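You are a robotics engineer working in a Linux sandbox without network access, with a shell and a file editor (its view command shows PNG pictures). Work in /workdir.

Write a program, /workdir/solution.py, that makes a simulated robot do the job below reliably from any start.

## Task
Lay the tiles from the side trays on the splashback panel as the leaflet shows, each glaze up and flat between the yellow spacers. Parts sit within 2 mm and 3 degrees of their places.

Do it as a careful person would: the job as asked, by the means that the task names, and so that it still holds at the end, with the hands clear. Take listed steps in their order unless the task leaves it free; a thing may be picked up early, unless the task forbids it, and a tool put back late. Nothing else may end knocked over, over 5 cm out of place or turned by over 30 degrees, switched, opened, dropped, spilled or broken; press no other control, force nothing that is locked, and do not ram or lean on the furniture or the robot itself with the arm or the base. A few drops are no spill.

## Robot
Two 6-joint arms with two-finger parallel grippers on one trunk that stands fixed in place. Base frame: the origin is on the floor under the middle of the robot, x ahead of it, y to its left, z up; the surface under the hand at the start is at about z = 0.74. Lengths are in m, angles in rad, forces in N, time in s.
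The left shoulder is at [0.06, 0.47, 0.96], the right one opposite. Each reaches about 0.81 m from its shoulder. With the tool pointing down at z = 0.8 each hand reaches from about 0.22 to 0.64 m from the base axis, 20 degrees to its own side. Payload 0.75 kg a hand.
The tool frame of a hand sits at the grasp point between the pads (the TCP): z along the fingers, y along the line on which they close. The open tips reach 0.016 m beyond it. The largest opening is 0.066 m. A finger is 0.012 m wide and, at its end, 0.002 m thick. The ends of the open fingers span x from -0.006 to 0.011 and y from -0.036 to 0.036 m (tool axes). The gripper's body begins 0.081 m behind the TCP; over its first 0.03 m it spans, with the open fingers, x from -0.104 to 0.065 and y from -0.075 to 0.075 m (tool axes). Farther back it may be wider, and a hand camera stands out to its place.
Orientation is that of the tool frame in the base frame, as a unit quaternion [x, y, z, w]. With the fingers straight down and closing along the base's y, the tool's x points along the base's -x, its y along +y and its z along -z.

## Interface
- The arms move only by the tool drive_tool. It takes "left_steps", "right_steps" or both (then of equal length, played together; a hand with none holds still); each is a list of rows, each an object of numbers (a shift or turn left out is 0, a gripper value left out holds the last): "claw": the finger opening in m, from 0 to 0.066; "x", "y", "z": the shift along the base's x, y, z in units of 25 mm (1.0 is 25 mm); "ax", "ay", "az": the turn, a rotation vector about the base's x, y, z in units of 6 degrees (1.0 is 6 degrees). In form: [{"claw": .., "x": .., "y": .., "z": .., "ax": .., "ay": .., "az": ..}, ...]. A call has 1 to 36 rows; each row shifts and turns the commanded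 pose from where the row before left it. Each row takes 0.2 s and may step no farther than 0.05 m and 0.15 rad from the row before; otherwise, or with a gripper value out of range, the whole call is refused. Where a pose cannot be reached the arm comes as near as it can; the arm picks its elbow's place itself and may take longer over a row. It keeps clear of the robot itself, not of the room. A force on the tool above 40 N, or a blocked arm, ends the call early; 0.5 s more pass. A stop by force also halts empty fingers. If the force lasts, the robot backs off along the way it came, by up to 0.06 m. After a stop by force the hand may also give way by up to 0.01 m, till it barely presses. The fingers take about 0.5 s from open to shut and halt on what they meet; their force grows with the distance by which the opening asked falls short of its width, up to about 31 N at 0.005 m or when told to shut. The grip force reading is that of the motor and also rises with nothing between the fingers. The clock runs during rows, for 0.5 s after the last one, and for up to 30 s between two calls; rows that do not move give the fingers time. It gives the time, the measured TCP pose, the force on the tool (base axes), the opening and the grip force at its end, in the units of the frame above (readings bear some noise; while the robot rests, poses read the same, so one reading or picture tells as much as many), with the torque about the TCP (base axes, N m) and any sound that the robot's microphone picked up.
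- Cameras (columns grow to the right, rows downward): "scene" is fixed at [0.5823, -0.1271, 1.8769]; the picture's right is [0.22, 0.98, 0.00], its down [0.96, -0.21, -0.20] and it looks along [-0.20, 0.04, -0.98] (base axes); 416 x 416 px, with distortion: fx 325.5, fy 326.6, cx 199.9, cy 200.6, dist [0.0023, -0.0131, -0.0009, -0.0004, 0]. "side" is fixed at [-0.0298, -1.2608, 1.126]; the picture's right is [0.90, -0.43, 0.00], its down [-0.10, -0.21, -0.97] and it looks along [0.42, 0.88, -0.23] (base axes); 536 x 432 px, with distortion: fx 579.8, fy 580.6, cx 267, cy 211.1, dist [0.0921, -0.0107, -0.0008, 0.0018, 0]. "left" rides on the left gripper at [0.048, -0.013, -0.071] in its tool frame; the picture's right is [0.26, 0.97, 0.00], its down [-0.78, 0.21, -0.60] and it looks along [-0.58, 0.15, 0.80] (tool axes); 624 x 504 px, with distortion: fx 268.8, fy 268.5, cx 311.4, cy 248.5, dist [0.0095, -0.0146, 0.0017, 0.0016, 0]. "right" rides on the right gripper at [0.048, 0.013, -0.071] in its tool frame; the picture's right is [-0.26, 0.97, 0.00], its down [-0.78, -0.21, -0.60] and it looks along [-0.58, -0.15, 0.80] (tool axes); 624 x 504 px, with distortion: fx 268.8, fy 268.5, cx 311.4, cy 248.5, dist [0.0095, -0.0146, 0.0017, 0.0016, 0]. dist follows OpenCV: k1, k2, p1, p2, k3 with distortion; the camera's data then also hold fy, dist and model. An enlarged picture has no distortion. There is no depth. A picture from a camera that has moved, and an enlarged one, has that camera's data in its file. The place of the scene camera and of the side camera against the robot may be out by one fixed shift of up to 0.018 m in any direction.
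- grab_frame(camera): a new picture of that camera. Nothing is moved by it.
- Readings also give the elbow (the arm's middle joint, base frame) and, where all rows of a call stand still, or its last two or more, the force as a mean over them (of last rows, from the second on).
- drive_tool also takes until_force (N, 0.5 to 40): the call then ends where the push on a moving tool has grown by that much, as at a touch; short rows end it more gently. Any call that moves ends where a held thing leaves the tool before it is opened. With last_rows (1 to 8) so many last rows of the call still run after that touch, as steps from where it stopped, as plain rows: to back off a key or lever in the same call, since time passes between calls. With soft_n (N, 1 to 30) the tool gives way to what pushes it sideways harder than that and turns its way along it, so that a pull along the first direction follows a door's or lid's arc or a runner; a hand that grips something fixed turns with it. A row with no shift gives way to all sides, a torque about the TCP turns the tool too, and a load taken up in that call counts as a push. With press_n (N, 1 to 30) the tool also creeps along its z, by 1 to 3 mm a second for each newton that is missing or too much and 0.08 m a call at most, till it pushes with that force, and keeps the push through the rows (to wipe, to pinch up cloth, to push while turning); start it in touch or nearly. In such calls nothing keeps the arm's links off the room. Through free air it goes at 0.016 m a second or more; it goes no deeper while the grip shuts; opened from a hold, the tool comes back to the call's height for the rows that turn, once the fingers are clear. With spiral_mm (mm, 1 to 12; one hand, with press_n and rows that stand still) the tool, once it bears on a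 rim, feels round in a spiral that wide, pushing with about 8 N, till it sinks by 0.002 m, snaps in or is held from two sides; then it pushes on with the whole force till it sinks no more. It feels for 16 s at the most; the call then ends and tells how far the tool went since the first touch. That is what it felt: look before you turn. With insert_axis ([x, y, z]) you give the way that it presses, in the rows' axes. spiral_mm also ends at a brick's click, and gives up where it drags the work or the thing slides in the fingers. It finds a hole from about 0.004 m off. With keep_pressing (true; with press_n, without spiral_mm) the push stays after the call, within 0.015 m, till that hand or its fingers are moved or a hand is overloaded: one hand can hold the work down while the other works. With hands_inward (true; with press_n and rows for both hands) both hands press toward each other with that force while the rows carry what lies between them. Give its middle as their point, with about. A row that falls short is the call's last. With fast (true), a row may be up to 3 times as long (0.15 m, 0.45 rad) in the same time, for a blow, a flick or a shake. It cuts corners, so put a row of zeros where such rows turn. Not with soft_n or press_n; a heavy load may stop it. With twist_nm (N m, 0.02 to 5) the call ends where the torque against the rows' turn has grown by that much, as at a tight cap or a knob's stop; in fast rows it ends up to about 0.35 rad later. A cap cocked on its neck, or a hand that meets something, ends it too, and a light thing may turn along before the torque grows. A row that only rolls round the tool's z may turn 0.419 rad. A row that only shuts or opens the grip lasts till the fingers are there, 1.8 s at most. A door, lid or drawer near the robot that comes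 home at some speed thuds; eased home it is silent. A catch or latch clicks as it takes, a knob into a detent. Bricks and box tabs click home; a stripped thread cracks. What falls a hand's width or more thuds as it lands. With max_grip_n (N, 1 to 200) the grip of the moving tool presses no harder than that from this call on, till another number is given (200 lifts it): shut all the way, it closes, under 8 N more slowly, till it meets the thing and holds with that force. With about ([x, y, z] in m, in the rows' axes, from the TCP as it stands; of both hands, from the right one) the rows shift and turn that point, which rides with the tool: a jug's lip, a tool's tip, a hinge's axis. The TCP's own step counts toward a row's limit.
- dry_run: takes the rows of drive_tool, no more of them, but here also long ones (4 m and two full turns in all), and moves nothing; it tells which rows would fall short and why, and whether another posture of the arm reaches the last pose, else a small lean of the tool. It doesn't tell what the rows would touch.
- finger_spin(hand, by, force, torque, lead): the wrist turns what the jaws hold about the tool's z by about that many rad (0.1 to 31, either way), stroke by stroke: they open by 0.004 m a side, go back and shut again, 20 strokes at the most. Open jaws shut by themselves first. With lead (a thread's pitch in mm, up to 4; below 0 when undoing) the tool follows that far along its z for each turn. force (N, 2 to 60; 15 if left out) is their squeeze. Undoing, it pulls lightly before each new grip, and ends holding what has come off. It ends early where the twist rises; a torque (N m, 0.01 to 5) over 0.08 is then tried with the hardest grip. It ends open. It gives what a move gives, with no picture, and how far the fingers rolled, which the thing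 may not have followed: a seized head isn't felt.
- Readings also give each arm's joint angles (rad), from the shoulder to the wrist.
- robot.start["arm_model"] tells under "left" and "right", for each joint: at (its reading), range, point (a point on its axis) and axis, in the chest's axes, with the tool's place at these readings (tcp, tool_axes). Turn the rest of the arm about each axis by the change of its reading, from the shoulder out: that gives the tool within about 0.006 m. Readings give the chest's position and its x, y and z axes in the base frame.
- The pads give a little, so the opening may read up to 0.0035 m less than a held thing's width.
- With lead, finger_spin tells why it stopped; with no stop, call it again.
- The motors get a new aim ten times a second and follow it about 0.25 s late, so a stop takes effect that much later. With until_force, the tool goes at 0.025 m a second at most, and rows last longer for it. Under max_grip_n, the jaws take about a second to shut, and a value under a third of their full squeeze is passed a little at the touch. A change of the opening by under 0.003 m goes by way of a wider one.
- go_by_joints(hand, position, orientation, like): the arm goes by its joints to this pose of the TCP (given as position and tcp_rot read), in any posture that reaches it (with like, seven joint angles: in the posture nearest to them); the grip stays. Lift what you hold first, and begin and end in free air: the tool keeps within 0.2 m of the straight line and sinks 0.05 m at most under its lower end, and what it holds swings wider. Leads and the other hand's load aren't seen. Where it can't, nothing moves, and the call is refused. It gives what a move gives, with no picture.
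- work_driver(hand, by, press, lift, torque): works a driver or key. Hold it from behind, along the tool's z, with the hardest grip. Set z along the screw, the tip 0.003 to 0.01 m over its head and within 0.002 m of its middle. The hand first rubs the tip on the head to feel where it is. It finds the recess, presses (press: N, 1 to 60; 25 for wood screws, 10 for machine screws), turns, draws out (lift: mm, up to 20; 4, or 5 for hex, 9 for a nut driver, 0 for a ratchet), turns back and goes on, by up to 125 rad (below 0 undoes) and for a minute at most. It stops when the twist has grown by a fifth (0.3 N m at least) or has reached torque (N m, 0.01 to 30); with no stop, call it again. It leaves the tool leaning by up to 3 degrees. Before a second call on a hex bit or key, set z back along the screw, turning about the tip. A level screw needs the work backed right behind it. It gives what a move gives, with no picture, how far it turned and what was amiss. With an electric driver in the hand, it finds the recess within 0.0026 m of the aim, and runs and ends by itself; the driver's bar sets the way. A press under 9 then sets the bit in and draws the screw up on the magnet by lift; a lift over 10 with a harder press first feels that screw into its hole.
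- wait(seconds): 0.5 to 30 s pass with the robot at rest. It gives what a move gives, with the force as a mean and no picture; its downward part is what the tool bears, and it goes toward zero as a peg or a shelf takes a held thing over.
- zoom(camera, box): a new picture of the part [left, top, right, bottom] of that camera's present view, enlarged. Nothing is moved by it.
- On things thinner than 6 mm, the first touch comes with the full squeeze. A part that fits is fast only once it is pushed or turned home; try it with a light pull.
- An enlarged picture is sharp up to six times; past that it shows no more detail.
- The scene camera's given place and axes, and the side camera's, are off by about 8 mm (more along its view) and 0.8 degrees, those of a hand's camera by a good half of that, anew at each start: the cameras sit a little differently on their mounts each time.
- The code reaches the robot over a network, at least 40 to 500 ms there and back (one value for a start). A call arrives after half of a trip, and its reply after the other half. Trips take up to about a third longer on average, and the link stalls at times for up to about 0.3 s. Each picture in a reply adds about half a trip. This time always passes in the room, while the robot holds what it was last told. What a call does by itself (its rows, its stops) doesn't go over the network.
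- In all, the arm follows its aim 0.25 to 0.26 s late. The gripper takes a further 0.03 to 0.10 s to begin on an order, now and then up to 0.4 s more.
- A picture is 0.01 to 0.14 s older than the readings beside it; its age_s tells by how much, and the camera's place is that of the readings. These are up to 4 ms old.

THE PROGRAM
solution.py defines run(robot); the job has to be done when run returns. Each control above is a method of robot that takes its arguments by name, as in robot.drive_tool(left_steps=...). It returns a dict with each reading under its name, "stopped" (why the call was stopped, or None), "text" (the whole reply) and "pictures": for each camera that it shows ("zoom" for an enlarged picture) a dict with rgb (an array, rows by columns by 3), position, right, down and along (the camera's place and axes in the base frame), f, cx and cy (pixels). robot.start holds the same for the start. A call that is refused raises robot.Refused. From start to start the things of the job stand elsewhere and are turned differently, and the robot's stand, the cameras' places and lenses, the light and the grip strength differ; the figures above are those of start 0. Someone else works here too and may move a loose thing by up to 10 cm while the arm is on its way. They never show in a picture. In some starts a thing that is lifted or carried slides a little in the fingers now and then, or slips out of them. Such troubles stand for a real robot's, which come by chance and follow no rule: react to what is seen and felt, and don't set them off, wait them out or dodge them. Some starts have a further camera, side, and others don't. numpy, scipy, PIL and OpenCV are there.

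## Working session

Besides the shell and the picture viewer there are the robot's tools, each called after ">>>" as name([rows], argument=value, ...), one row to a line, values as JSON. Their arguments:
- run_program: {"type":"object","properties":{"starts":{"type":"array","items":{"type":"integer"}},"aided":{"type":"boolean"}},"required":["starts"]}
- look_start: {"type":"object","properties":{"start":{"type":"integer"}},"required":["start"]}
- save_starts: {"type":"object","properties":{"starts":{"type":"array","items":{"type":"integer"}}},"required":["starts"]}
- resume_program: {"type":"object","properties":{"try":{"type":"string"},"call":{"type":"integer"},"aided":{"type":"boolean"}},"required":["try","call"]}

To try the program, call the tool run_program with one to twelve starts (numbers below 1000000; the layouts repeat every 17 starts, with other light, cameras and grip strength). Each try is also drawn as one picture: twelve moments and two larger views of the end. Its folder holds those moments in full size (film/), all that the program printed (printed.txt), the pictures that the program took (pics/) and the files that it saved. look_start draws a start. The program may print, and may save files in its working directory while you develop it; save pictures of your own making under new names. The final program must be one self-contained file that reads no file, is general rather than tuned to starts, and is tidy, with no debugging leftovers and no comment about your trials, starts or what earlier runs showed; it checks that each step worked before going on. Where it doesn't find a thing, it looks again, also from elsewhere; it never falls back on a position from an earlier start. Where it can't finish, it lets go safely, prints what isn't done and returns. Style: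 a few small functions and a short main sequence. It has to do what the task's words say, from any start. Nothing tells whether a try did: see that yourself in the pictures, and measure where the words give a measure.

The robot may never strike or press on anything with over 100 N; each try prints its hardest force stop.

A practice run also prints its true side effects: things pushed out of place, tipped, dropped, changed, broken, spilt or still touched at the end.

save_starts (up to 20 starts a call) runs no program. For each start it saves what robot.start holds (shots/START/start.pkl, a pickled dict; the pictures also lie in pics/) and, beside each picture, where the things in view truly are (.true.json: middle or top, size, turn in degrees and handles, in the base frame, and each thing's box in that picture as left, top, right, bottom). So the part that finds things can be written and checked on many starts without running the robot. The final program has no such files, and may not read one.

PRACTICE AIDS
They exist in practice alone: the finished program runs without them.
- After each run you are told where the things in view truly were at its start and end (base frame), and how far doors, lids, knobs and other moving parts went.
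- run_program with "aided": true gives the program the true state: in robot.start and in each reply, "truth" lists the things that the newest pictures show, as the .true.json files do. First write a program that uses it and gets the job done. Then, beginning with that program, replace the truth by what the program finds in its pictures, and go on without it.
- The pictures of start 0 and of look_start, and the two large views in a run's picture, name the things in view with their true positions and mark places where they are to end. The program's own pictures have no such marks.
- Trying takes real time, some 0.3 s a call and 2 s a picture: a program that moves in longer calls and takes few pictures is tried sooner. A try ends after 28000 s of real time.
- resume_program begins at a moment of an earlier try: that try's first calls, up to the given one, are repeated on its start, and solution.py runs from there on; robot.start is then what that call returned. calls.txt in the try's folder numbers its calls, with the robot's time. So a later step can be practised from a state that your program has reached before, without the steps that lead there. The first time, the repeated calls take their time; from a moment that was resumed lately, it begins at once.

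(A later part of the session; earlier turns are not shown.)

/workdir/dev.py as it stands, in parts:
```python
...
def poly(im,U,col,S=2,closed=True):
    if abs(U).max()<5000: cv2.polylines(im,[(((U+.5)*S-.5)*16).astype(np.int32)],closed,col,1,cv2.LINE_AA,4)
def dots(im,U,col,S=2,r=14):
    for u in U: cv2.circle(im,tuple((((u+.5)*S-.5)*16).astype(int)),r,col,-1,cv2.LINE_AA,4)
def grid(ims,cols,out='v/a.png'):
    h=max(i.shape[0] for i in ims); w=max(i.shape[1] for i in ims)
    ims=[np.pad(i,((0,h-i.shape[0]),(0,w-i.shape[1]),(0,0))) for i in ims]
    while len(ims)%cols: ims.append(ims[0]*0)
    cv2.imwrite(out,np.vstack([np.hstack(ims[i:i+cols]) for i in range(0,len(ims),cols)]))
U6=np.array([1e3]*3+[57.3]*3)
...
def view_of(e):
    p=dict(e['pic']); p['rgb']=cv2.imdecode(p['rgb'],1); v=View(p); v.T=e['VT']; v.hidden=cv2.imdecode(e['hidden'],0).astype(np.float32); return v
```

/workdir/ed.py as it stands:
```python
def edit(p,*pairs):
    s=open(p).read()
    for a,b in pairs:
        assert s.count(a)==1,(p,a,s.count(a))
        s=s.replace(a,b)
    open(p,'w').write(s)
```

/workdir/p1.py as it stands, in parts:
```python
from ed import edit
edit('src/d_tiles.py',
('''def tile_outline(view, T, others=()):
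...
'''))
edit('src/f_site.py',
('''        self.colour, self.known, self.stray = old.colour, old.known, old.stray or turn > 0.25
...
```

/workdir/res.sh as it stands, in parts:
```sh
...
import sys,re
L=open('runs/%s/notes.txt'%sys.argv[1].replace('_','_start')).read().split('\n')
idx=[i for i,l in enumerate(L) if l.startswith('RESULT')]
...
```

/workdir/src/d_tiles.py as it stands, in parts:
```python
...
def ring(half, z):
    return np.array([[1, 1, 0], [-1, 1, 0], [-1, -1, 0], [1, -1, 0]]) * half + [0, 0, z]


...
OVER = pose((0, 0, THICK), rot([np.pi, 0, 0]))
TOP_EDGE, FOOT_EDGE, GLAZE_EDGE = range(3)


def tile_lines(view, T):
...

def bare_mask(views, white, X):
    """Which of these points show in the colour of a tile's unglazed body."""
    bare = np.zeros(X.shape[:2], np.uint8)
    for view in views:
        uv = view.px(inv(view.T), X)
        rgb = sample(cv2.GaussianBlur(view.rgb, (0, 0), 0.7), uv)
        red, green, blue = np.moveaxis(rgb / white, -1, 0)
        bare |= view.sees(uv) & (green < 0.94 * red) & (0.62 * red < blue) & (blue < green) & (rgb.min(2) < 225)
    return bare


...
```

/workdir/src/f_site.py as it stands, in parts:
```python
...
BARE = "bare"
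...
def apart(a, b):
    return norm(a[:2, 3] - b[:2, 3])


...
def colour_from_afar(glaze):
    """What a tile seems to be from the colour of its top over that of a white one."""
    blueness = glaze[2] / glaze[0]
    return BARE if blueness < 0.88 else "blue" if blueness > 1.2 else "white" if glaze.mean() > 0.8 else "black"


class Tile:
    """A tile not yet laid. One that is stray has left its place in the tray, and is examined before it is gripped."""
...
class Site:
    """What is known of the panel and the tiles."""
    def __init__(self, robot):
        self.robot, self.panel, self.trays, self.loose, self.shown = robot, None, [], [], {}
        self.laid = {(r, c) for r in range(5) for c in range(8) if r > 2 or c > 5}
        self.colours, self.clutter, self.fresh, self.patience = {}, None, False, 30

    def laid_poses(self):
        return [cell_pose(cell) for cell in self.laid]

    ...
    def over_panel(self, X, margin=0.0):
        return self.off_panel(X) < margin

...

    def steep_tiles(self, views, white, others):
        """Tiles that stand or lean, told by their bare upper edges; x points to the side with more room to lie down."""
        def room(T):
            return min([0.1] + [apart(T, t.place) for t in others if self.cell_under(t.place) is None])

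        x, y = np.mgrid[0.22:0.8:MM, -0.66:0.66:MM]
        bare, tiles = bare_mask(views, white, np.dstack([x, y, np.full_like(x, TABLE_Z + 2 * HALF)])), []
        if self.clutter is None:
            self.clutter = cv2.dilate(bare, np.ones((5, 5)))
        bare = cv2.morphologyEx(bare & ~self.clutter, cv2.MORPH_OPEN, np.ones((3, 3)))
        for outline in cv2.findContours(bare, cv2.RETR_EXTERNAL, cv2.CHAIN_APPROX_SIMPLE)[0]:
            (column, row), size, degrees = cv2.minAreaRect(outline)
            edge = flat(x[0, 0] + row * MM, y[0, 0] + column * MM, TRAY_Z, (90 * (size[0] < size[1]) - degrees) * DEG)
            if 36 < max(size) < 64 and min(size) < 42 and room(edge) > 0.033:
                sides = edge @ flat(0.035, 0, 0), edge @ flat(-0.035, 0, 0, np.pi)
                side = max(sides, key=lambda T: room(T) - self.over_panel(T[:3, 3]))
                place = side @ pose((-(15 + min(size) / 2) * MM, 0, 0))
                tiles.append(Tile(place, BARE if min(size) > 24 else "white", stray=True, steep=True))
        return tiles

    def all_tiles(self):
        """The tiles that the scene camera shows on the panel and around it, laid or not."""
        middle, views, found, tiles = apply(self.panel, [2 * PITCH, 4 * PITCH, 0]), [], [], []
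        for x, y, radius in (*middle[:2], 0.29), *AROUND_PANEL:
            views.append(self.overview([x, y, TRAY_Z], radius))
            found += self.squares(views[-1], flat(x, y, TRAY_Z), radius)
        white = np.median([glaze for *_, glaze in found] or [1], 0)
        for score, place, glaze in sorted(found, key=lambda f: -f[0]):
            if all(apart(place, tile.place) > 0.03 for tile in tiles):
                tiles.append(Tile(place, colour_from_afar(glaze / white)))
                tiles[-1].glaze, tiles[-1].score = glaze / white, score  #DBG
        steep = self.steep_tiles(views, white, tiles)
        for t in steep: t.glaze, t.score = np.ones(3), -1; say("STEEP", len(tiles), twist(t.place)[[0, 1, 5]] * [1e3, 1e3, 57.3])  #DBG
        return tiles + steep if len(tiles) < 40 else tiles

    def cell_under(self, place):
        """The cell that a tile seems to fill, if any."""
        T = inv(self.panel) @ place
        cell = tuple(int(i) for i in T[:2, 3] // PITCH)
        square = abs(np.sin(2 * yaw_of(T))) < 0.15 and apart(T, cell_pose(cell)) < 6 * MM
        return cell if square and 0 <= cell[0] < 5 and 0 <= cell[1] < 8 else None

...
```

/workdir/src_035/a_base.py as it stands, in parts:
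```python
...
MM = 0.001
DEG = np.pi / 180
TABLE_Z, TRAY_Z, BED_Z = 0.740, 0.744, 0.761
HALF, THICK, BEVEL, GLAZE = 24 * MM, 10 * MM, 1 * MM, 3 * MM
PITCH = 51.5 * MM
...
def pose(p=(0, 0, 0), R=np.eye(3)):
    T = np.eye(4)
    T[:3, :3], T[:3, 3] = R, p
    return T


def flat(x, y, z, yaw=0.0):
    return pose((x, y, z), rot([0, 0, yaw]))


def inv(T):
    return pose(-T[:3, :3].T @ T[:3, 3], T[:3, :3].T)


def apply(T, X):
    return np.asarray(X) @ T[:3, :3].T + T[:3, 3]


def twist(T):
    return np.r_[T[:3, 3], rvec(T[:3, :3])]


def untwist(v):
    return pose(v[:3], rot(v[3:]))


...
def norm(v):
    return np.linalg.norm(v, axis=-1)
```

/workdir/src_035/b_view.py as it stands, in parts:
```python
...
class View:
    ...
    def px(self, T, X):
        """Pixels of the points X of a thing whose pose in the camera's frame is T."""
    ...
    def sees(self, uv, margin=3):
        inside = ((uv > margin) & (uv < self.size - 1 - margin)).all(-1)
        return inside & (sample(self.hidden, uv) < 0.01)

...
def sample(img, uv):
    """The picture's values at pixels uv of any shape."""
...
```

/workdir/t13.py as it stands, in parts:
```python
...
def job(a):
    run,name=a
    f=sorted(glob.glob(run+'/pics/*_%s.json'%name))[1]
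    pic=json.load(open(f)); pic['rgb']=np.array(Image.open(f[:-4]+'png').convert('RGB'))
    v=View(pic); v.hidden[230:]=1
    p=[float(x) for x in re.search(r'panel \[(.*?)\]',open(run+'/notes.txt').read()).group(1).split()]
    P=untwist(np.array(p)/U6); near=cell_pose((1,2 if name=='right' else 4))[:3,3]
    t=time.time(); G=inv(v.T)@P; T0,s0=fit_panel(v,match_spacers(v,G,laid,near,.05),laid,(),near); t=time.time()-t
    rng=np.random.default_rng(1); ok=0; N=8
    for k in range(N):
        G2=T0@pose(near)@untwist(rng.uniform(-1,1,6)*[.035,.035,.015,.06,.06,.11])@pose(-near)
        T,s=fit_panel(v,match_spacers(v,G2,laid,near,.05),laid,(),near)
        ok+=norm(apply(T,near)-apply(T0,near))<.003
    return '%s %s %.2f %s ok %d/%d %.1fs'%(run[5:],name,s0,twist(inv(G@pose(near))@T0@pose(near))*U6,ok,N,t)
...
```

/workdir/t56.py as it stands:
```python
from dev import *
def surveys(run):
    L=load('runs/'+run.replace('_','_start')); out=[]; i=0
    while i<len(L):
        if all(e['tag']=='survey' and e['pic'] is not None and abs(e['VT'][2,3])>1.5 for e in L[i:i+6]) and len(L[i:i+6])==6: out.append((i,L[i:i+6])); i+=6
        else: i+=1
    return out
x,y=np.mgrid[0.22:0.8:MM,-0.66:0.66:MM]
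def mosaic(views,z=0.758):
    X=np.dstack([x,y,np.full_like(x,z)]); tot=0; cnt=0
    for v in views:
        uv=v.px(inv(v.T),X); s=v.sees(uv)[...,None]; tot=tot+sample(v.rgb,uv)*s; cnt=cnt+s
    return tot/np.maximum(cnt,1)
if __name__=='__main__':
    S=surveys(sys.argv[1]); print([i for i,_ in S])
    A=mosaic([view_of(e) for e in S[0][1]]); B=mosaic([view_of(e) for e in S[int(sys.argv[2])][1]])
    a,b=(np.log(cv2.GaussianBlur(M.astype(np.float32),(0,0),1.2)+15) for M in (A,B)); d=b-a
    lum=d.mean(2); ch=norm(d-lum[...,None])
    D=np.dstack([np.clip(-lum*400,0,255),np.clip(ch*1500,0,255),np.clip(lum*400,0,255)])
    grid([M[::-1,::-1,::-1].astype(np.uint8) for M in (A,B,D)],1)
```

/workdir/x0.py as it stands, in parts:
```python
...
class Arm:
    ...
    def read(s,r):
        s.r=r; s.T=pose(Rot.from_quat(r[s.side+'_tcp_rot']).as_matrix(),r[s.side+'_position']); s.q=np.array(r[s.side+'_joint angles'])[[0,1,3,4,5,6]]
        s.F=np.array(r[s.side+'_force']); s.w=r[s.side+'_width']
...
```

View /workdir/v/a.png

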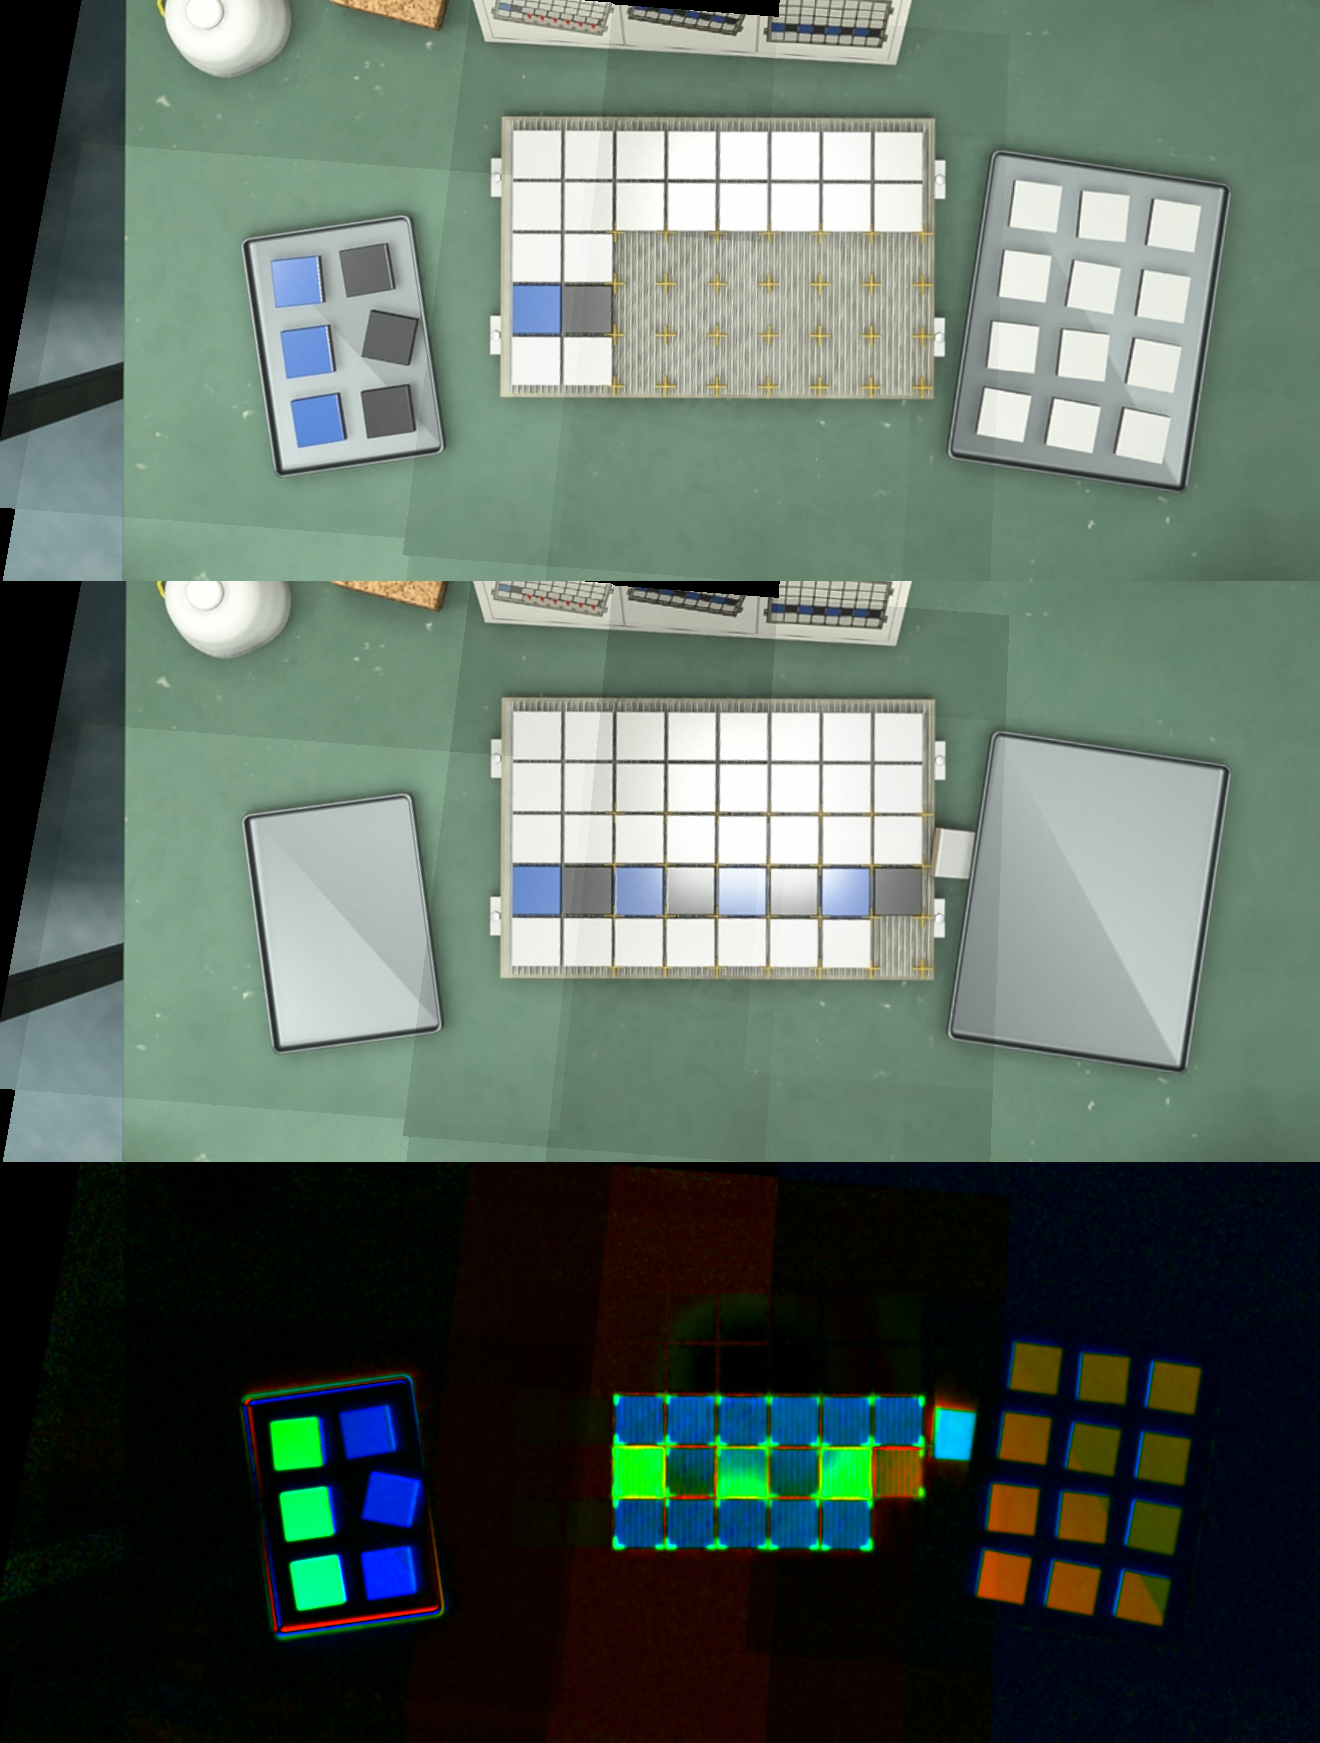

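```bash
cd /workdir; cat > p2.py <<'E'
from ed import edit
edit('src/d_tiles.py',
('''def bare_mask(views, white, X):
    """Which of these points show in the colour of a tile's unglazed body."""
    bare = np.zeros(X.shape[:2], np.uint8)
    for view in views:
        uv = view.px(inv(view.T), X)
        rgb = sample(cv2.GaussianBlur(view.rgb, (0, 0), 0.7), uv)
        red, green, blue = np.moveaxis(rgb / white, -1, 0)
        bare |= view.sees(uv) & (green < 0.94 * red) & (0.62 * red < blue) & (blue < green) & (rgb.min(2) < 225)
    return bare
''','''def table_map(views):
    """The table as seen from above, a pixel to the millimetre: the mean of what these pictures show."""
    X = MAP_CORNER + np.moveaxis(np.mgrid[:580, :1320, :1], 0, -1)[:, :, 0] * MM
    total, count = 0, 1e-6
    for view in views:
        uv = view.px(inv(view.T), X)
        seen = view.sees(uv)[..., None]
        total, count = total + sample(view.rgb, uv) * seen, count + seen
    return cv2.GaussianBlur(total / count, (0, 0), 0.8)


def bare_mask(image, white):
    """Where a map has the colour of a tile's unglazed body."""
    red, green, blue = np.moveaxis(image / white, -1, 0)
    return np.uint8((green < 0.94 * red) & (0.62 * red < blue) & (blue < green) & (image.min(2) < 225))


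def changed_mask(image, before, tiles):
    """Where a map differs from an earlier one by more than shadows and these tiles account for."""
    change = np.log((image + 15) / (before + 15))
    light = change.mean(2, keepdims=True)
    mask = np.uint8((abs(light[..., 0]) > 0.4) | (norm(change - light) > 0.07))
    for tile in tiles:
        cv2.fillConvexPoly(mask, np.int32((apply(tile, ring(HALF + 7 * MM, 0)) - MAP_CORNER)[:, 1::-1] / MM), 0)
    return mask


def patches(mask, least):
    """Middle and width of the patches on a map that are as long as a tile; x points across each."""
    mask = cv2.morphologyEx(mask, cv2.MORPH_OPEN, np.ones((least, least)))
    for outline in cv2.findContours(mask, cv2.RETR_EXTERNAL, cv2.CHAIN_APPROX_SIMPLE)[0]:
        (column, row), size, degrees = cv2.minAreaRect(outline)
        if 36 < max(size) < 70 and min(size) < 56:
            yaw = (90 * (size[0] < size[1]) - degrees) * DEG
            yield flat(*MAP_CORNER + [row * MM, column * MM, 0], yaw), min(size) * MM
'''),
('''TOP_EDGE, FOOT_EDGE, GLAZE_EDGE = range(3)
''','''TOP_EDGE, FOOT_EDGE, GLAZE_EDGE = range(3)
MAP_CORNER = np.array([0.22, -0.66, 0.76])
'''))
edit('src/f_site.py',
('''    def steep_tiles(self, views, white, others):
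        """Tiles that stand or lean, told by their bare upper edges; x points to the side with more room to lie down."""
        def room(T):
            return min([0.1] + [apart(T, t.place) for t in others if self.cell_under(t.place) is None])

        x, y = np.mgrid[0.22:0.8:MM, -0.66:0.66:MM]
        bare, tiles = bare_mask(views, white, np.dstack([x, y, np.full_like(x, TABLE_Z + 2 * HALF)])), []
        if self.clutter is None:
            self.clutter = cv2.dilate(bare, np.ones((5, 5)))
        bare = cv2.morphologyEx(bare & ~self.clutter, cv2.MORPH_OPEN, np.ones((3, 3)))
        for outline in cv2.findContours(bare, cv2.RETR_EXTERNAL, cv2.CHAIN_APPROX_SIMPLE)[0]:
            (column, row), size, degrees = cv2.minAreaRect(outline)
            edge = flat(x[0, 0] + row * MM, y[0, 0] + column * MM, TRAY_Z, (90 * (size[0] < size[1]) - degrees) * DEG)
            if 36 < max(size) < 64 and min(size) < 42 and room(edge) > 0.033:
                sides = edge @ flat(0.035, 0, 0), edge @ flat(-0.035, 0, 0, np.pi)
                side = max(sides, key=lambda T: room(T) - self.over_panel(T[:3, 3]))
                place = side @ pose((-(15 + min(size) / 2) * MM, 0, 0))
                tiles.append(Tile(place, BARE if min(size) > 24 else "white", stray=True, steep=True))
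        return tiles
''','''    def steep_tiles(self, views, white, level):
        """Tiles that stand or lean, told by a bare upper edge or by a change; x points to the side with more room."""
        def room(T):
            return min([0.1] + [apart(T, t.place) for t in level + tiles if self.cell_under(t.place) is None])

        image, eye, tiles = table_map(views), views[0].T[:3, 3], []
        clutter = cv2.dilate(bare_mask(self.first_map, white), np.ones((5, 5)))
        known = self.first_places + [t.place for t in level] + [self.panel @ T for T in self.laid_poses()]
        for T, width in [*patches(bare_mask(image, white) & ~clutter, 3),
                         *patches(changed_mask(image, self.first_map, known), 11)]:
            glaze, lying = image[tuple(np.int32((T[:3, 3] - MAP_CORNER)[:2] / MM))], width > 0.024
            T[:3, 3] += (eye - T[:3, 3]) * np.clip(0.036 - width, 0, 0.025)
            if room(T) > 0.033:
                sides = T @ flat(0.035, 0, 0), T @ flat(-0.035, 0, 0, np.pi)
                side = max(sides, key=lambda T: room(T) - self.over_panel(T[:3, 3]))
                place = side @ pose((-0.015 - width / 2, 0, TRAY_Z - T[2, 3]))
                tiles.append(Tile(place, colour_from_afar(glaze / white) if lying else "white", stray=True, steep=True))
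                tiles[-1].strokes = int(width > 0.033)
                tiles[-1].glaze, tiles[-1].score, tiles[-1].width = glaze / white, -1, width  #DBG
        return tiles
'''),
('''                tiles[-1].glaze, tiles[-1].score = glaze / white, score  #DBG
        steep = self.steep_tiles(views, white, tiles)
        for t in steep: t.glaze, t.score = np.ones(3), -1; say("STEEP", len(tiles), twist(t.place)[[0, 1, 5]] * [1e3, 1e3, 57.3])  #DBG
        return tiles + steep if len(tiles) < 40 else tiles
''','''                clear += tiles[-1:] if score > 0.4 else []
                tiles[-1].glaze, tiles[-1].score = glaze / white, score  #DBG
        if self.first_map is None:
            self.first_map, self.first_places = table_map(views), [tile.place for tile in tiles]
        steep = self.steep_tiles(views, white, clear) if len(clear) < 40 else []
        for t in steep: say("STEEP", len(clear), len(tiles), t.colour, "%.0f" % (t.width * 1e3), twist(t.place)[[0, 1, 5]] * [1e3, 1e3, 57.3])  #DBG
        return [t for t in tiles if t in clear or all(apart(t.place, s.place) > 0.045 for s in steep)] + steep
'''),
('''views, found, tiles = apply(self.panel, [2 * PITCH, 4 * PITCH, 0]), [], [], []''',
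 '''views, found, tiles, clear = apply(self.panel, [2 * PITCH, 4 * PITCH, 0]), [], [], [], []'''),
('''        self.colours, self.clutter, self.fresh, self.patience = {}, None, False, 30
''','''        self.colours, self.first_map, self.first_places, self.fresh, self.patience = {}, None, [], False, 30
'''))
E
python3 p2.py
cat > t57.py <<'E'
from t56 import *
import dev,re
notes=[]
def say(*a): notes.append(' '.join(map(str,a)))
dev.say=say; dev.rec=lambda *a,**k:None
def replay(run,draw=False):
    S=surveys(run); N=open('runs/%s/notes.txt'%run.replace('_','_start')).read()
    p=np.array(re.search(r'panel \[(.*?)\]',N)[1].split(),float)/U6
    site=Site(None); site.panel=untwist(p); ims=[]
    for i,es in S:
        it=iter(es); cur={}
        def overview(m,r): cur['e']=next(it); return view_of(cur['e'])
        site.overview=overview; site.squares=lambda v,m,r: cur['e']['found']
        notes.clear(); tiles=site.all_tiles()
        for n in notes: print(run,i,n)
        if notes and draw:
            im=table_map([view_of(e) for e in es])[...,::-1].astype(np.uint8).copy()
            for t in tiles:
                if t.steep:
                    u=lambda X:(apply(t.place,X)-MAP_CORNER)[:,1::-1]/MM
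                    c=u(np.zeros((1,3)))[0].astype(int); im2=im.copy(); poly(im2,u(np.array([[-.045,0,0],[.02,0,0],[.015,.004,0]])),(0,0,255),1,False); dots(im2,u(np.zeros((1,3))),(0,0,255),1,30)
                    im2=np.pad(im2,((70,70),(70,70),(0,0)))[c[1]:c[1]+140,c[0]:c[0]+140][::-1,::-1].copy()
                    cv2.putText(im2,'%s:%d %.0f'%(run[2:],i,t.width*1e3),(1,10),0,.35,(0,255,255),1); ims.append(im2)
    return ims
ims=[]
for run in sys.argv[1:]: ims+=replay(run,True)
if ims: grid(ims,12)
E
time python3 t57.py 035_99 032_57 032_74 032_77 032_80 032_83 032_89 | sed -E 's/ +/ /g'
```

```text
035_99 82 STEEP 39 39 white 43 [ 529.46 -290.94 -95.2 ]
035_99 90 STEEP 39 39 white 43 [ 529.5 -291.03 -94.77]
035_99 147 STEEP 39 40 white 41 [ 529.15 -292.75 -94.77]
035_99 159 STEEP 39 40 white 41 [ 528.5 -293. -90.01]
035_99 170 STEEP 39 40 white 42 [ 528.5 -292. -90.01]
035_99 180 STEEP 39 40 white 40 [ 529.5 -294. -90.01]
035_99 190 STEEP 39 40 white 42 [ 528.5 -292. -90.01]
035_99 207 STEEP 39 40 white 42 [ 529.5 -292. -90.01]
035_99 404 STEEP 39 40 white 41 [ 528.5 -293. -90.01]
035_99 412 STEEP 39 40 white 41 [ 528.5 -293. -90.01]
035_99 420 STEEP 39 40 white 41 [ 528.5 -293. -90.01]
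035_99 428 STEEP 39 40 white 41 [ 529.5 -293. -90.01]
035_99 436 STEEP 39 40 white 40 [ 529.5 -294. -90.01]
035_99 444 STEEP 39 40 white 40 [ 528.5 -294. -90.01]
035_99 453 STEEP 39 40 white 40 [ 528.5 -294. -90.01]
035_99 459 STEEP 39 40 white 41 [ 529.5 -293. -90.01]
032_57 6 STEEP 37 37 white 17 [ 503.93 -342.3 90.01]
032_57 6 STEEP 37 37 white 6 [443.96 285.05 94.3 ]
032_57 6 STEEP 37 37 white 9 [ 349.11 -142.82 -77.74]
032_57 14 STEEP 37 37 white 17 [ 503.93 -342.3 90.01]
032_57 14 STEEP 37 37 white 6 [444.2 285.2 93.37]
032_57 14 STEEP 37 37 white 9 [ 349.17 -142.74 -77.48]
032_57 23 STEEP 38 38 white 17 [ 503.44 -342.3 90.01]
032_57 23 STEEP 38 38 white 6 [444.34 285.32 94.58]
032_57 31 STEEP 39 39 white 6 [444.42 285.31 94.3 ]
032_74 6 STEEP 36 36 white 12 [ 539.51 -369.11 81.26]
032_74 6 STEEP 36 36 white 8 [476.11 256.81 98.75]
032_74 6 STEEP 36 36 white 16 [390.45 157.38 65.14]
032_74 6 STEEP 36 36 white 6 [ 360.71 -183.11 82.41]
032_74 14 STEEP 36 36 white 12 [ 539.36 -369.08 81.26]
032_74 14 STEEP 36 36 white 8 [475.97 256.56 99.47]
032_74 14 STEEP 36 36 white 16 [390.22 157.45 65.23]
032_74 14 STEEP 36 36 white 6 [ 360.71 -183.18 82.41]
032_74 23 STEEP 37 37 white 12 [ 539.48 -369.2 81.26]
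032_74 23 STEEP 37 37 white 8 [476.2 256.78 98.43]
032_74 23 STEEP 37 37 white 6 [ 360.71 -183.11 82.41]
032_74 36 STEEP 38 38 white 8 [476.11 256.81 98.75]
032_74 36 STEEP 38 38 white 6 [ 360.71 -183.11 82.41]
032_74 44 STEEP 39 39 white 8 [476.61 256.84 98.43]
032_77 6 STEEP 37 37 white 16 [ 656.49 -374.38 75.97]
032_77 6 STEEP 37 37 white 3 [426.69 223.44 87.89]
032_77 6 STEEP 37 37 white 8 [ 342.83 105.4 -118.31]
032_77 14 STEEP 37 37 white 17 [ 656.52 -374.53 75.97]
032_77 14 STEEP 37 37 white 3 [426.21 223.57 87.89]
032_77 14 STEEP 37 37 white 8 [ 342.76 105.44 -118.62]
032_77 23 STEEP 37 38 white 17 [ 656.46 -374.76 75.97]
032_77 23 STEEP 37 38 white 3 [427.17 223.39 87.89]
032_77 23 STEEP 37 38 black 48 [334.71 92.18 61.7 ]
032_77 43 STEEP 38 39 white 3 [426.16 223.6 88.03]
032_77 43 STEEP 38 39 black 48 [334.75 92.28 61.39]
032_77 55 STEEP 38 39 white 3 [427.15 223.43 87.96]
032_77 55 STEEP 38 39 black 48 [334.65 92.21 61.7 ]
032_77 78 STEEP 38 39 white 3 [426.15 223.39 88.03]
032_77 78 STEEP 38 39 black 48 [334.89 92.08 61.7 ]
032_77 92 STEEP 38 39 white 3 [426.69 223.44 87.89]
032_77 92 STEEP 38 39 black 48 [334.86 92.12 62.11]
032_80 6 STEEP 33 37 white 6 [437.26 189.91 93.37]
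032_80 6 STEEP 33 37 white 8 [ 432.32 -445.64 -83.3 ]
032_80 6 STEEP 33 37 white 8 [ 355.84 -184.01 86.43]
032_80 14 STEEP 34 38 white 5 [437.75 190.22 93.19]
032_80 14 STEEP 34 38 white 8 [ 432.25 -445.96 -83.49]
032_80 32 STEEP 37 39 white 5 [438.12 190.48 91.92]
032_80 89 STEEP 37 39 white 6 [438.45 190.26 92.39]
032_83 6 STEEP 37 37 white 16 [ 740.34 -284.82 60.07]
032_83 6 STEEP 37 37 white 5 [453.22 255.03 107.94]
032_83 6 STEEP 37 37 white 12 [ 371.95 -190.27 -83.3 ]
032_83 14 STEEP 37 37 white 15 [ 740.23 -284.73 60.26]
032_83 14 STEEP 37 37 white 5 [452.77 254.92 107.94]
032_83 14 STEEP 37 37 white 12 [ 371.99 -190.22 -83.3 ]
032_83 27 STEEP 39 39 white 15 [ 740.18 -284.88 60.26]
032_83 51 STEEP 39 39 white 15 [ 740.14 -284.61 60.07]
032_83 87 STEEP 39 39 white 15 [ 740.14 -284.86 59.75]
032_89 6 STEEP 37 37 white 8 [ 754.39 -306.56 51.08]
032_89 6 STEEP 37 37 white 16 [ 355.88 121.91 -112.94]
032_89 6 STEEP 37 37 white 7 [ 360.69 -178.4 -52.36]
032_89 14 STEEP 38 38 white 8 [ 754.56 -306.63 50.71]
032_89 14 STEEP 38 38 white 7 [ 360.73 -178.46 -52.36]
032_89 25 STEEP 38 39 white 8 [ 754.72 -306.45 50.44]
real	0m51.916s
user	0m53.778s
sys	0m1.609s
```

View /workdir/v/a.png

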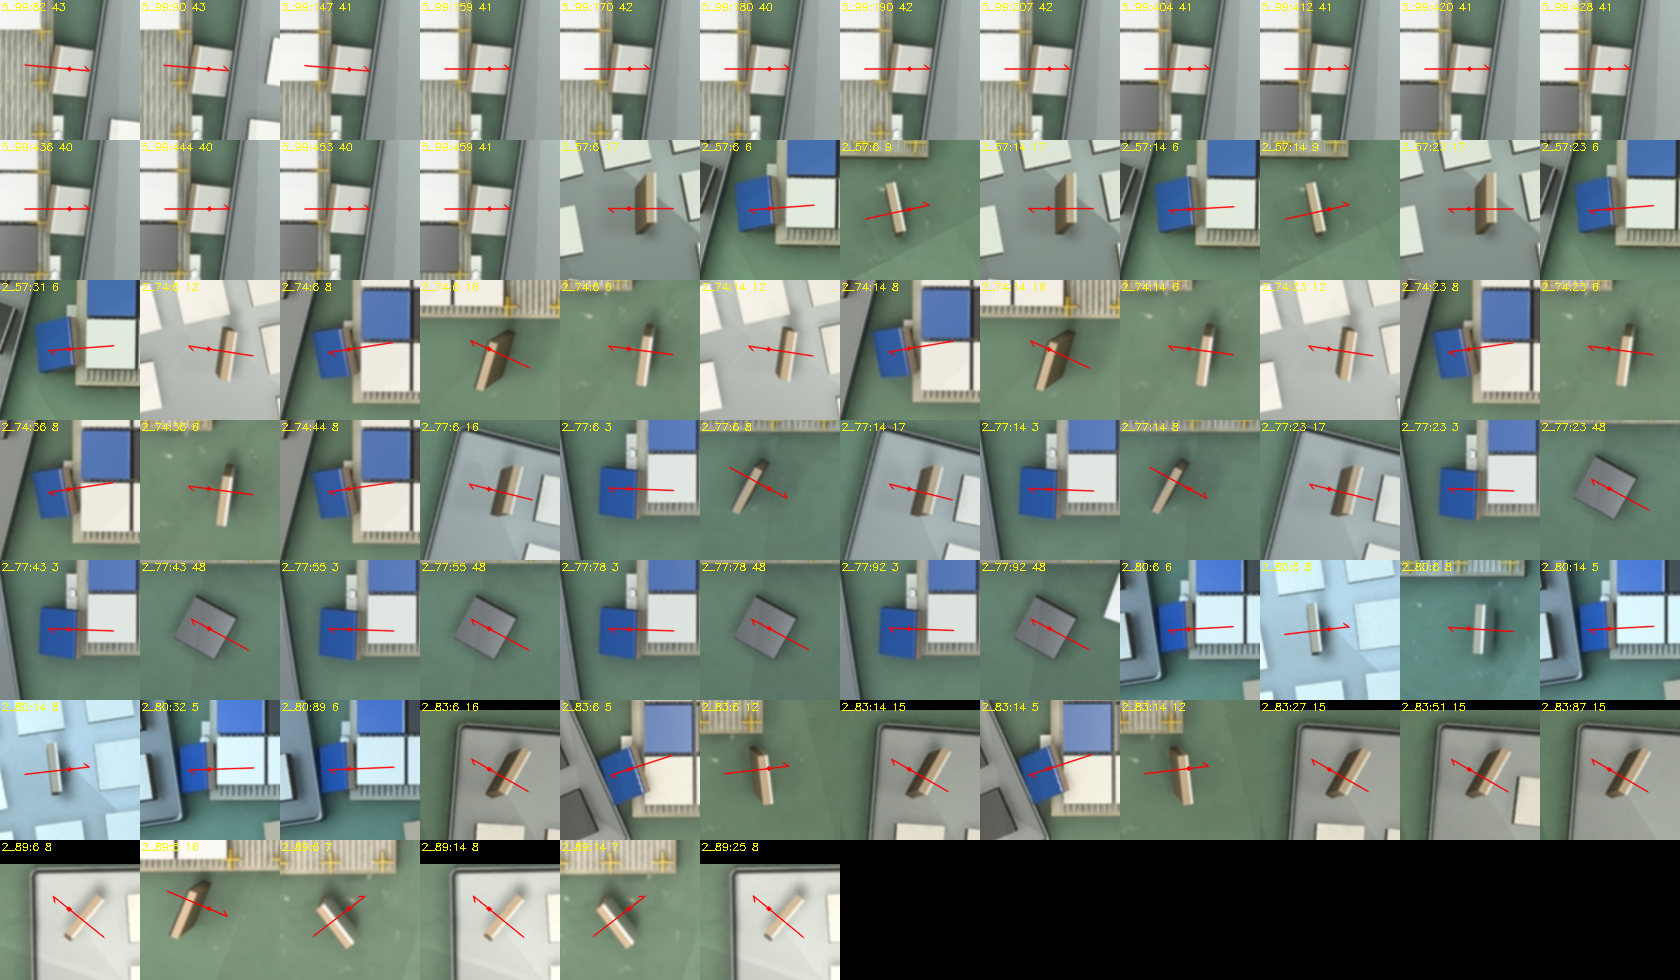

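```bash
cd /workdir; (python3 t57.py 033_100 033_101 033_102 033_103 033_104 033_105 033_109 033_92 033_96 033_97 033_98 033_99 > o1.txt; cp v/a.png v/b.png) ; python3 t57.py 035_100 035_101 035_102 035_103 035_104 035_105 035_109 035_92 035_96 035_97 035_98 > o2.txt; cat o1.txt o2.txt | sed -E 's/ +/ /g' | awk '{print $1,$2,$4,$5,$6,$7}' | tr '\n' ';'
```

```text
033_101 197 38 39 white 16;033_92 78 39 40 black 38;035_109 190 38 38 white 20;035_96 200 39 39 white 33;035_96 212 39 39 white 34;035_96 222 39 39 white 34;035_97 267 38 39 white 4;035_97 281 38 39 white 4;035_97 289 38 39 white 4;035_97 302 38 39 white 4;035_97 318 38 39 white 4;035_98 152 39 39 bare 49;035_98 161 39 39 bare 49;035_98 169 39 39 bare 49;035_98 221 38 39 bare 49;035_98 221 38 39 white 6;035_98 230 38 39 bare 49;035_98 230 38 39 white 6;
```

View /workdir/v/a.png

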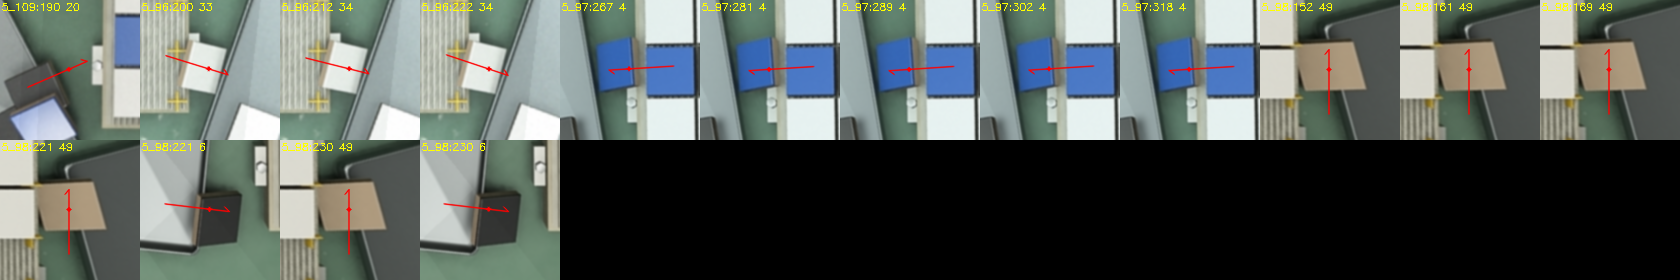

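```bash
cd /workdir; grep -h -B3 -A2 -E "^DRAG" runs/034*/notes.txt runs/035*/notes.txt | grep -E "DRAG|dragged|MOVE|TROUBLE" | sed -E 's/ +/ /g; s/\[ /[/g' | cut -c1-130 | head -120; cat sab5.py
```

```text
DRAG [-29.01 -21.61 0. ] [-0.34 0.23 -1.77] [-6.2, -1.4, 19.2]
 dragged [-23.57 -17.78 -0.96] [10.1, 2.1, -4.3]
DRAG [-22.37 28.96 0. ] [1.06 -0.87 -1.75] [-11.4, -5.5, 24.5]
 dragged [-14.81 24.8 -0.42] [11.5, 3.7, -3.7]
DRAG [-33.6 18. 0. ] [1.84 0.28 -1.9 ] [-7.1, 0.5, 20.2]
 dragged [-26.21 13.58 -0.06] [9.5, -4.1, -3.3]
DRAG [-17.34 -31.7 0. ] [0.58 -0.15 -0.9 ] [0.6, -0.1, 7.8]
 dragged [-12.31 -23.67 -1.33] [-4.5, 9.5, 9.1]
DRAG [-36.66 -16.7 0. ] [0.17 0.11 -0.74] [-6.5, 0.1, 18.0]
 dragged [-32.74 -15.25 0.36] [9.8, 2.7, -7.8]
DRAG [-8.11 28.21 0. ] [-0.59 0.36 -0.33] [-2.8, -1.1, 11.6]
 dragged [-0.13 14.11 -0.13] [-5.1, -8.5, 11.3]
DRAG [-33.45 16.76 0. ] [0.3 0.41 -1.21] [-3.6, 0.1, 14.7]
 dragged [-29.32 15.88 0.24] [10.0, -1.7, -6.6]
DRAG [-15.23 -33.44 0. ] [-1.25 0.33 -1.21] [-3.6, 1.4, 9.6]
 dragged [-11.46 -24.96 -1.31] [-4.6, 5.7, 7.6]
DRAG [-30.19 -19.78 0. ] [0.45 0.89 -0.2 ] [-1.2, -1.8, 13.4]
 dragged [-26.33 -21.54 2.04] [7.4, -2.9, -6.3]
DRAG [-20.61 30.15 0. ] [0.65 -0.47 -1.27] [-5.5, -1.0, 23.0]
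 dragged [-16.31 31.67 0.17] [7.4, 2.8, -5.6]
DRAG [-30.62 22.67 0. ] [0.26 -0.93 -0.89] [-3.9, -0.8, 19.9]
 dragged [-26.98 20.21 0.19] [7.7, -4.2, -6.2]
DRAG [-19.13 -36.73 0. ] [1.23 -0.66 -0.39] [-2.6, 0.4, 14.3]
 dragged [-10.19 -27.15 -0.36] [-1.7, 11.3, 12.2]
MOVE (2, 2) white right direct [739.51 -366.42 -21.54] lean 38 back -0 t 348.0
DRAG [-20.18 -8.76 0. ] [0.2 0.82 0.11] [-14.3, -4.0, 8.7]
 dragged [-17.76 -5.55 0.52] [19.1, 6.6, -6.8]
MOVE (2, 2) white right direct [701.7 -371.27 -9.31] lean 30 back -0 t 427.8
DRAG [-17.87 -12.84 0. ] [0.61 0.09 -0.34] [-6.2, -1.7, 6.2]
 dragged [-15.5 -8.27 -0.39] [23.4, 5.8, -6.7]
MOVE (0, 0) white right direct [432.21 -508.33 77.93] lean 18 back 1 t 1557.7
DRAG [18.47 11.96 0. ] [0.69 -0.86 -0.34] [-5.2, -0.5, 11.5]
TROUBLE stopped in row 6 (right hand): the force on the tool passed its limit at 40 N (the readings are from after the stop); the 
MOVE (2, 2) white right direct [678.42 -439.88 18.2 ] lean 34 back -0 t 195.9
DRAG [-19.64 9.92 0. ] [-0.51 0.24 -0.01] [-8.1, 0.3, 7.9]
 dragged [-15. 6.25 0.25] [18.6, -1.5, -6.2]
MOVE (1, 1) blue left stage [553.35 423.14 -15.37] lean 18 back 1 t 863.7
DRAG [-19.12 -10.88 0. ] [-2.56 2.03 -0.51] [-11.7, 0.3, 12.2]
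 dragged [-12.56 -7.26 0.47] [14.5, 1.1, -5.1]
MOVE (1, 5) blue left direct [436.51 285.91 -89.62] lean 14 back 15 t 1041.3
DRAG [-22. -0.15 0. ] [-0.43 -0.22 -1.52] [-1.1, -0.1, 10.5]
 dragged [-17.61 0.8 -1.18] [13.9, -3.0, -5.4]
MOVE (2, 4) white right stage [611.12 -341.03 -17.54] lean 18 back 1 t 101.8
DRAG [-19.52 -10.14 0. ] [-0.82 1.51 -0.9 ] [-14.2, -4.4, 8.7]
 dragged [-16.43 -7.51 -0.42] [15.9, 5.3, -6.2]
MOVE (1, 2) black left stage [643.18 358.37 14.93] lean 18 back 1 t 890.2
DRAG [-19.04 11.02 0. ] [1.32 0.91 -0.31] [-10.0, 2.3, 8.0]
 dragged [-14.47 7.43 0.5 ] [17.7, -4.7, -6.6]
MOVE (2, 5) white right stage [581.16 -290.23 -79.41] lean 18 back 1 t 378.0
DRAG [-12.46 -18.13 0. ] [1.07 -1.84 -1.46] [1.4, 0.9, 8.1]
 dragged [-11.69 -11.56 -1.2 ] [15.7, 8.4, -4.4]
MOVE (1, 0) black left stage [420.75 284.19 9.23] lean 18 back 1 t 1470.0
DRAG [12.86 17.85 0. ] [0.47 0.22 -1.01] [-3.1, -0.3, 10.3]
 dragged [3.13 1.2 -1.65] [-22.7, 1.3, 29.5]
MOVE (0, 1) white right direct [351.43 -555.45 14.9 ] lean 14 back 2 t 1750.2
DRAG [11.03 19.03 0. ] [0.41 -0.34 -1.05] [-1.6, -1.8, 12.1]
TROUBLE stopped in row 5 (right hand): the force on the tool passed its limit at 40 N (the readings are from after the stop); the 
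MOVE (0, 1) white right direct [352.73 -555.27 -75.42] lean 18 back 1 t 1888.2
DRAG [-5.53 21.29 0. ] [1.13 -0.61 -0.01] [-0.3, 0.9, 12.5]
 dragged [0.11 17.92 0.58] [8.3, -2.7, -2.7]
MOVE (1, 5) blue left direct [540.83 391.67 -85.88] lean 26 back -0 t 806.5
DRAG [-14.4 -16.64 0. ] [-0.54 1.07 -1.04] [-1.8, 1.0, 9.3]
 dragged [-8.66 -12.13 -0.5 ] [13.8, 1.4, -4.7]
MOVE (1, 5) blue left direct [539.28 387.99 5.25] lean 22 back 0 t 843.2
DRAG [-21.91 -2.01 0. ] [1.3 1.24 -0.27] [-0.5, -0.9, 8.9]
 dragged [-17.04 -2.22 0.66] [11.0, -3.0, -5.1]

# dev only: drags tiles into the trays' corners, then lays them
def lay_all(site, arms):
    global PRESS
    dice = np.random.default_rng(int(site.panel[0, 3] * 1e6))
    LOG[:] = [e for e in LOG if e["tag"] == "survey"][:6]
    for T, half in site.trays:
        corners = apply(T, ring(1, 0) * [*(half - .02), 0])
        for corner in sorted(corners, key=lambda c: c[0])[:2]:
            arm = arms[int(corner[1] > 0)]
            tile = min(site.loose, key=lambda t: norm(t.place[:3, 3] - corner))
            cost, place, grip = best_move(site, arm, tile, site.free_spot())
            if place is None: continue
            shift = (corner - place[:3, 3]) * [1, 1, 0]
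            PRESS = dice.choice([2, 4, 6]) * MM
            say("SAB press", PRESS, "from", place[:2, 3] * 1e3, "to", corner[:2] * 1e3)
            try: drag(site, arm, tile, place, grip, shift)
            except Trouble as t: say("sab trouble", t)
            look_again(site, arms, "white")
    PRESS = 4 * MM
    for cell in [c for c in site.colours if c[0] == 2][:2] + [(1, 5), (1, 4)]:
        fill(site, arms, cell)
    clear_hands(site, arms); site.survey()
    print("loose", len(site.loose), "stray", [(t.colour, t.steep) for t in site.loose if t.stray])
    site.colours = {}
```

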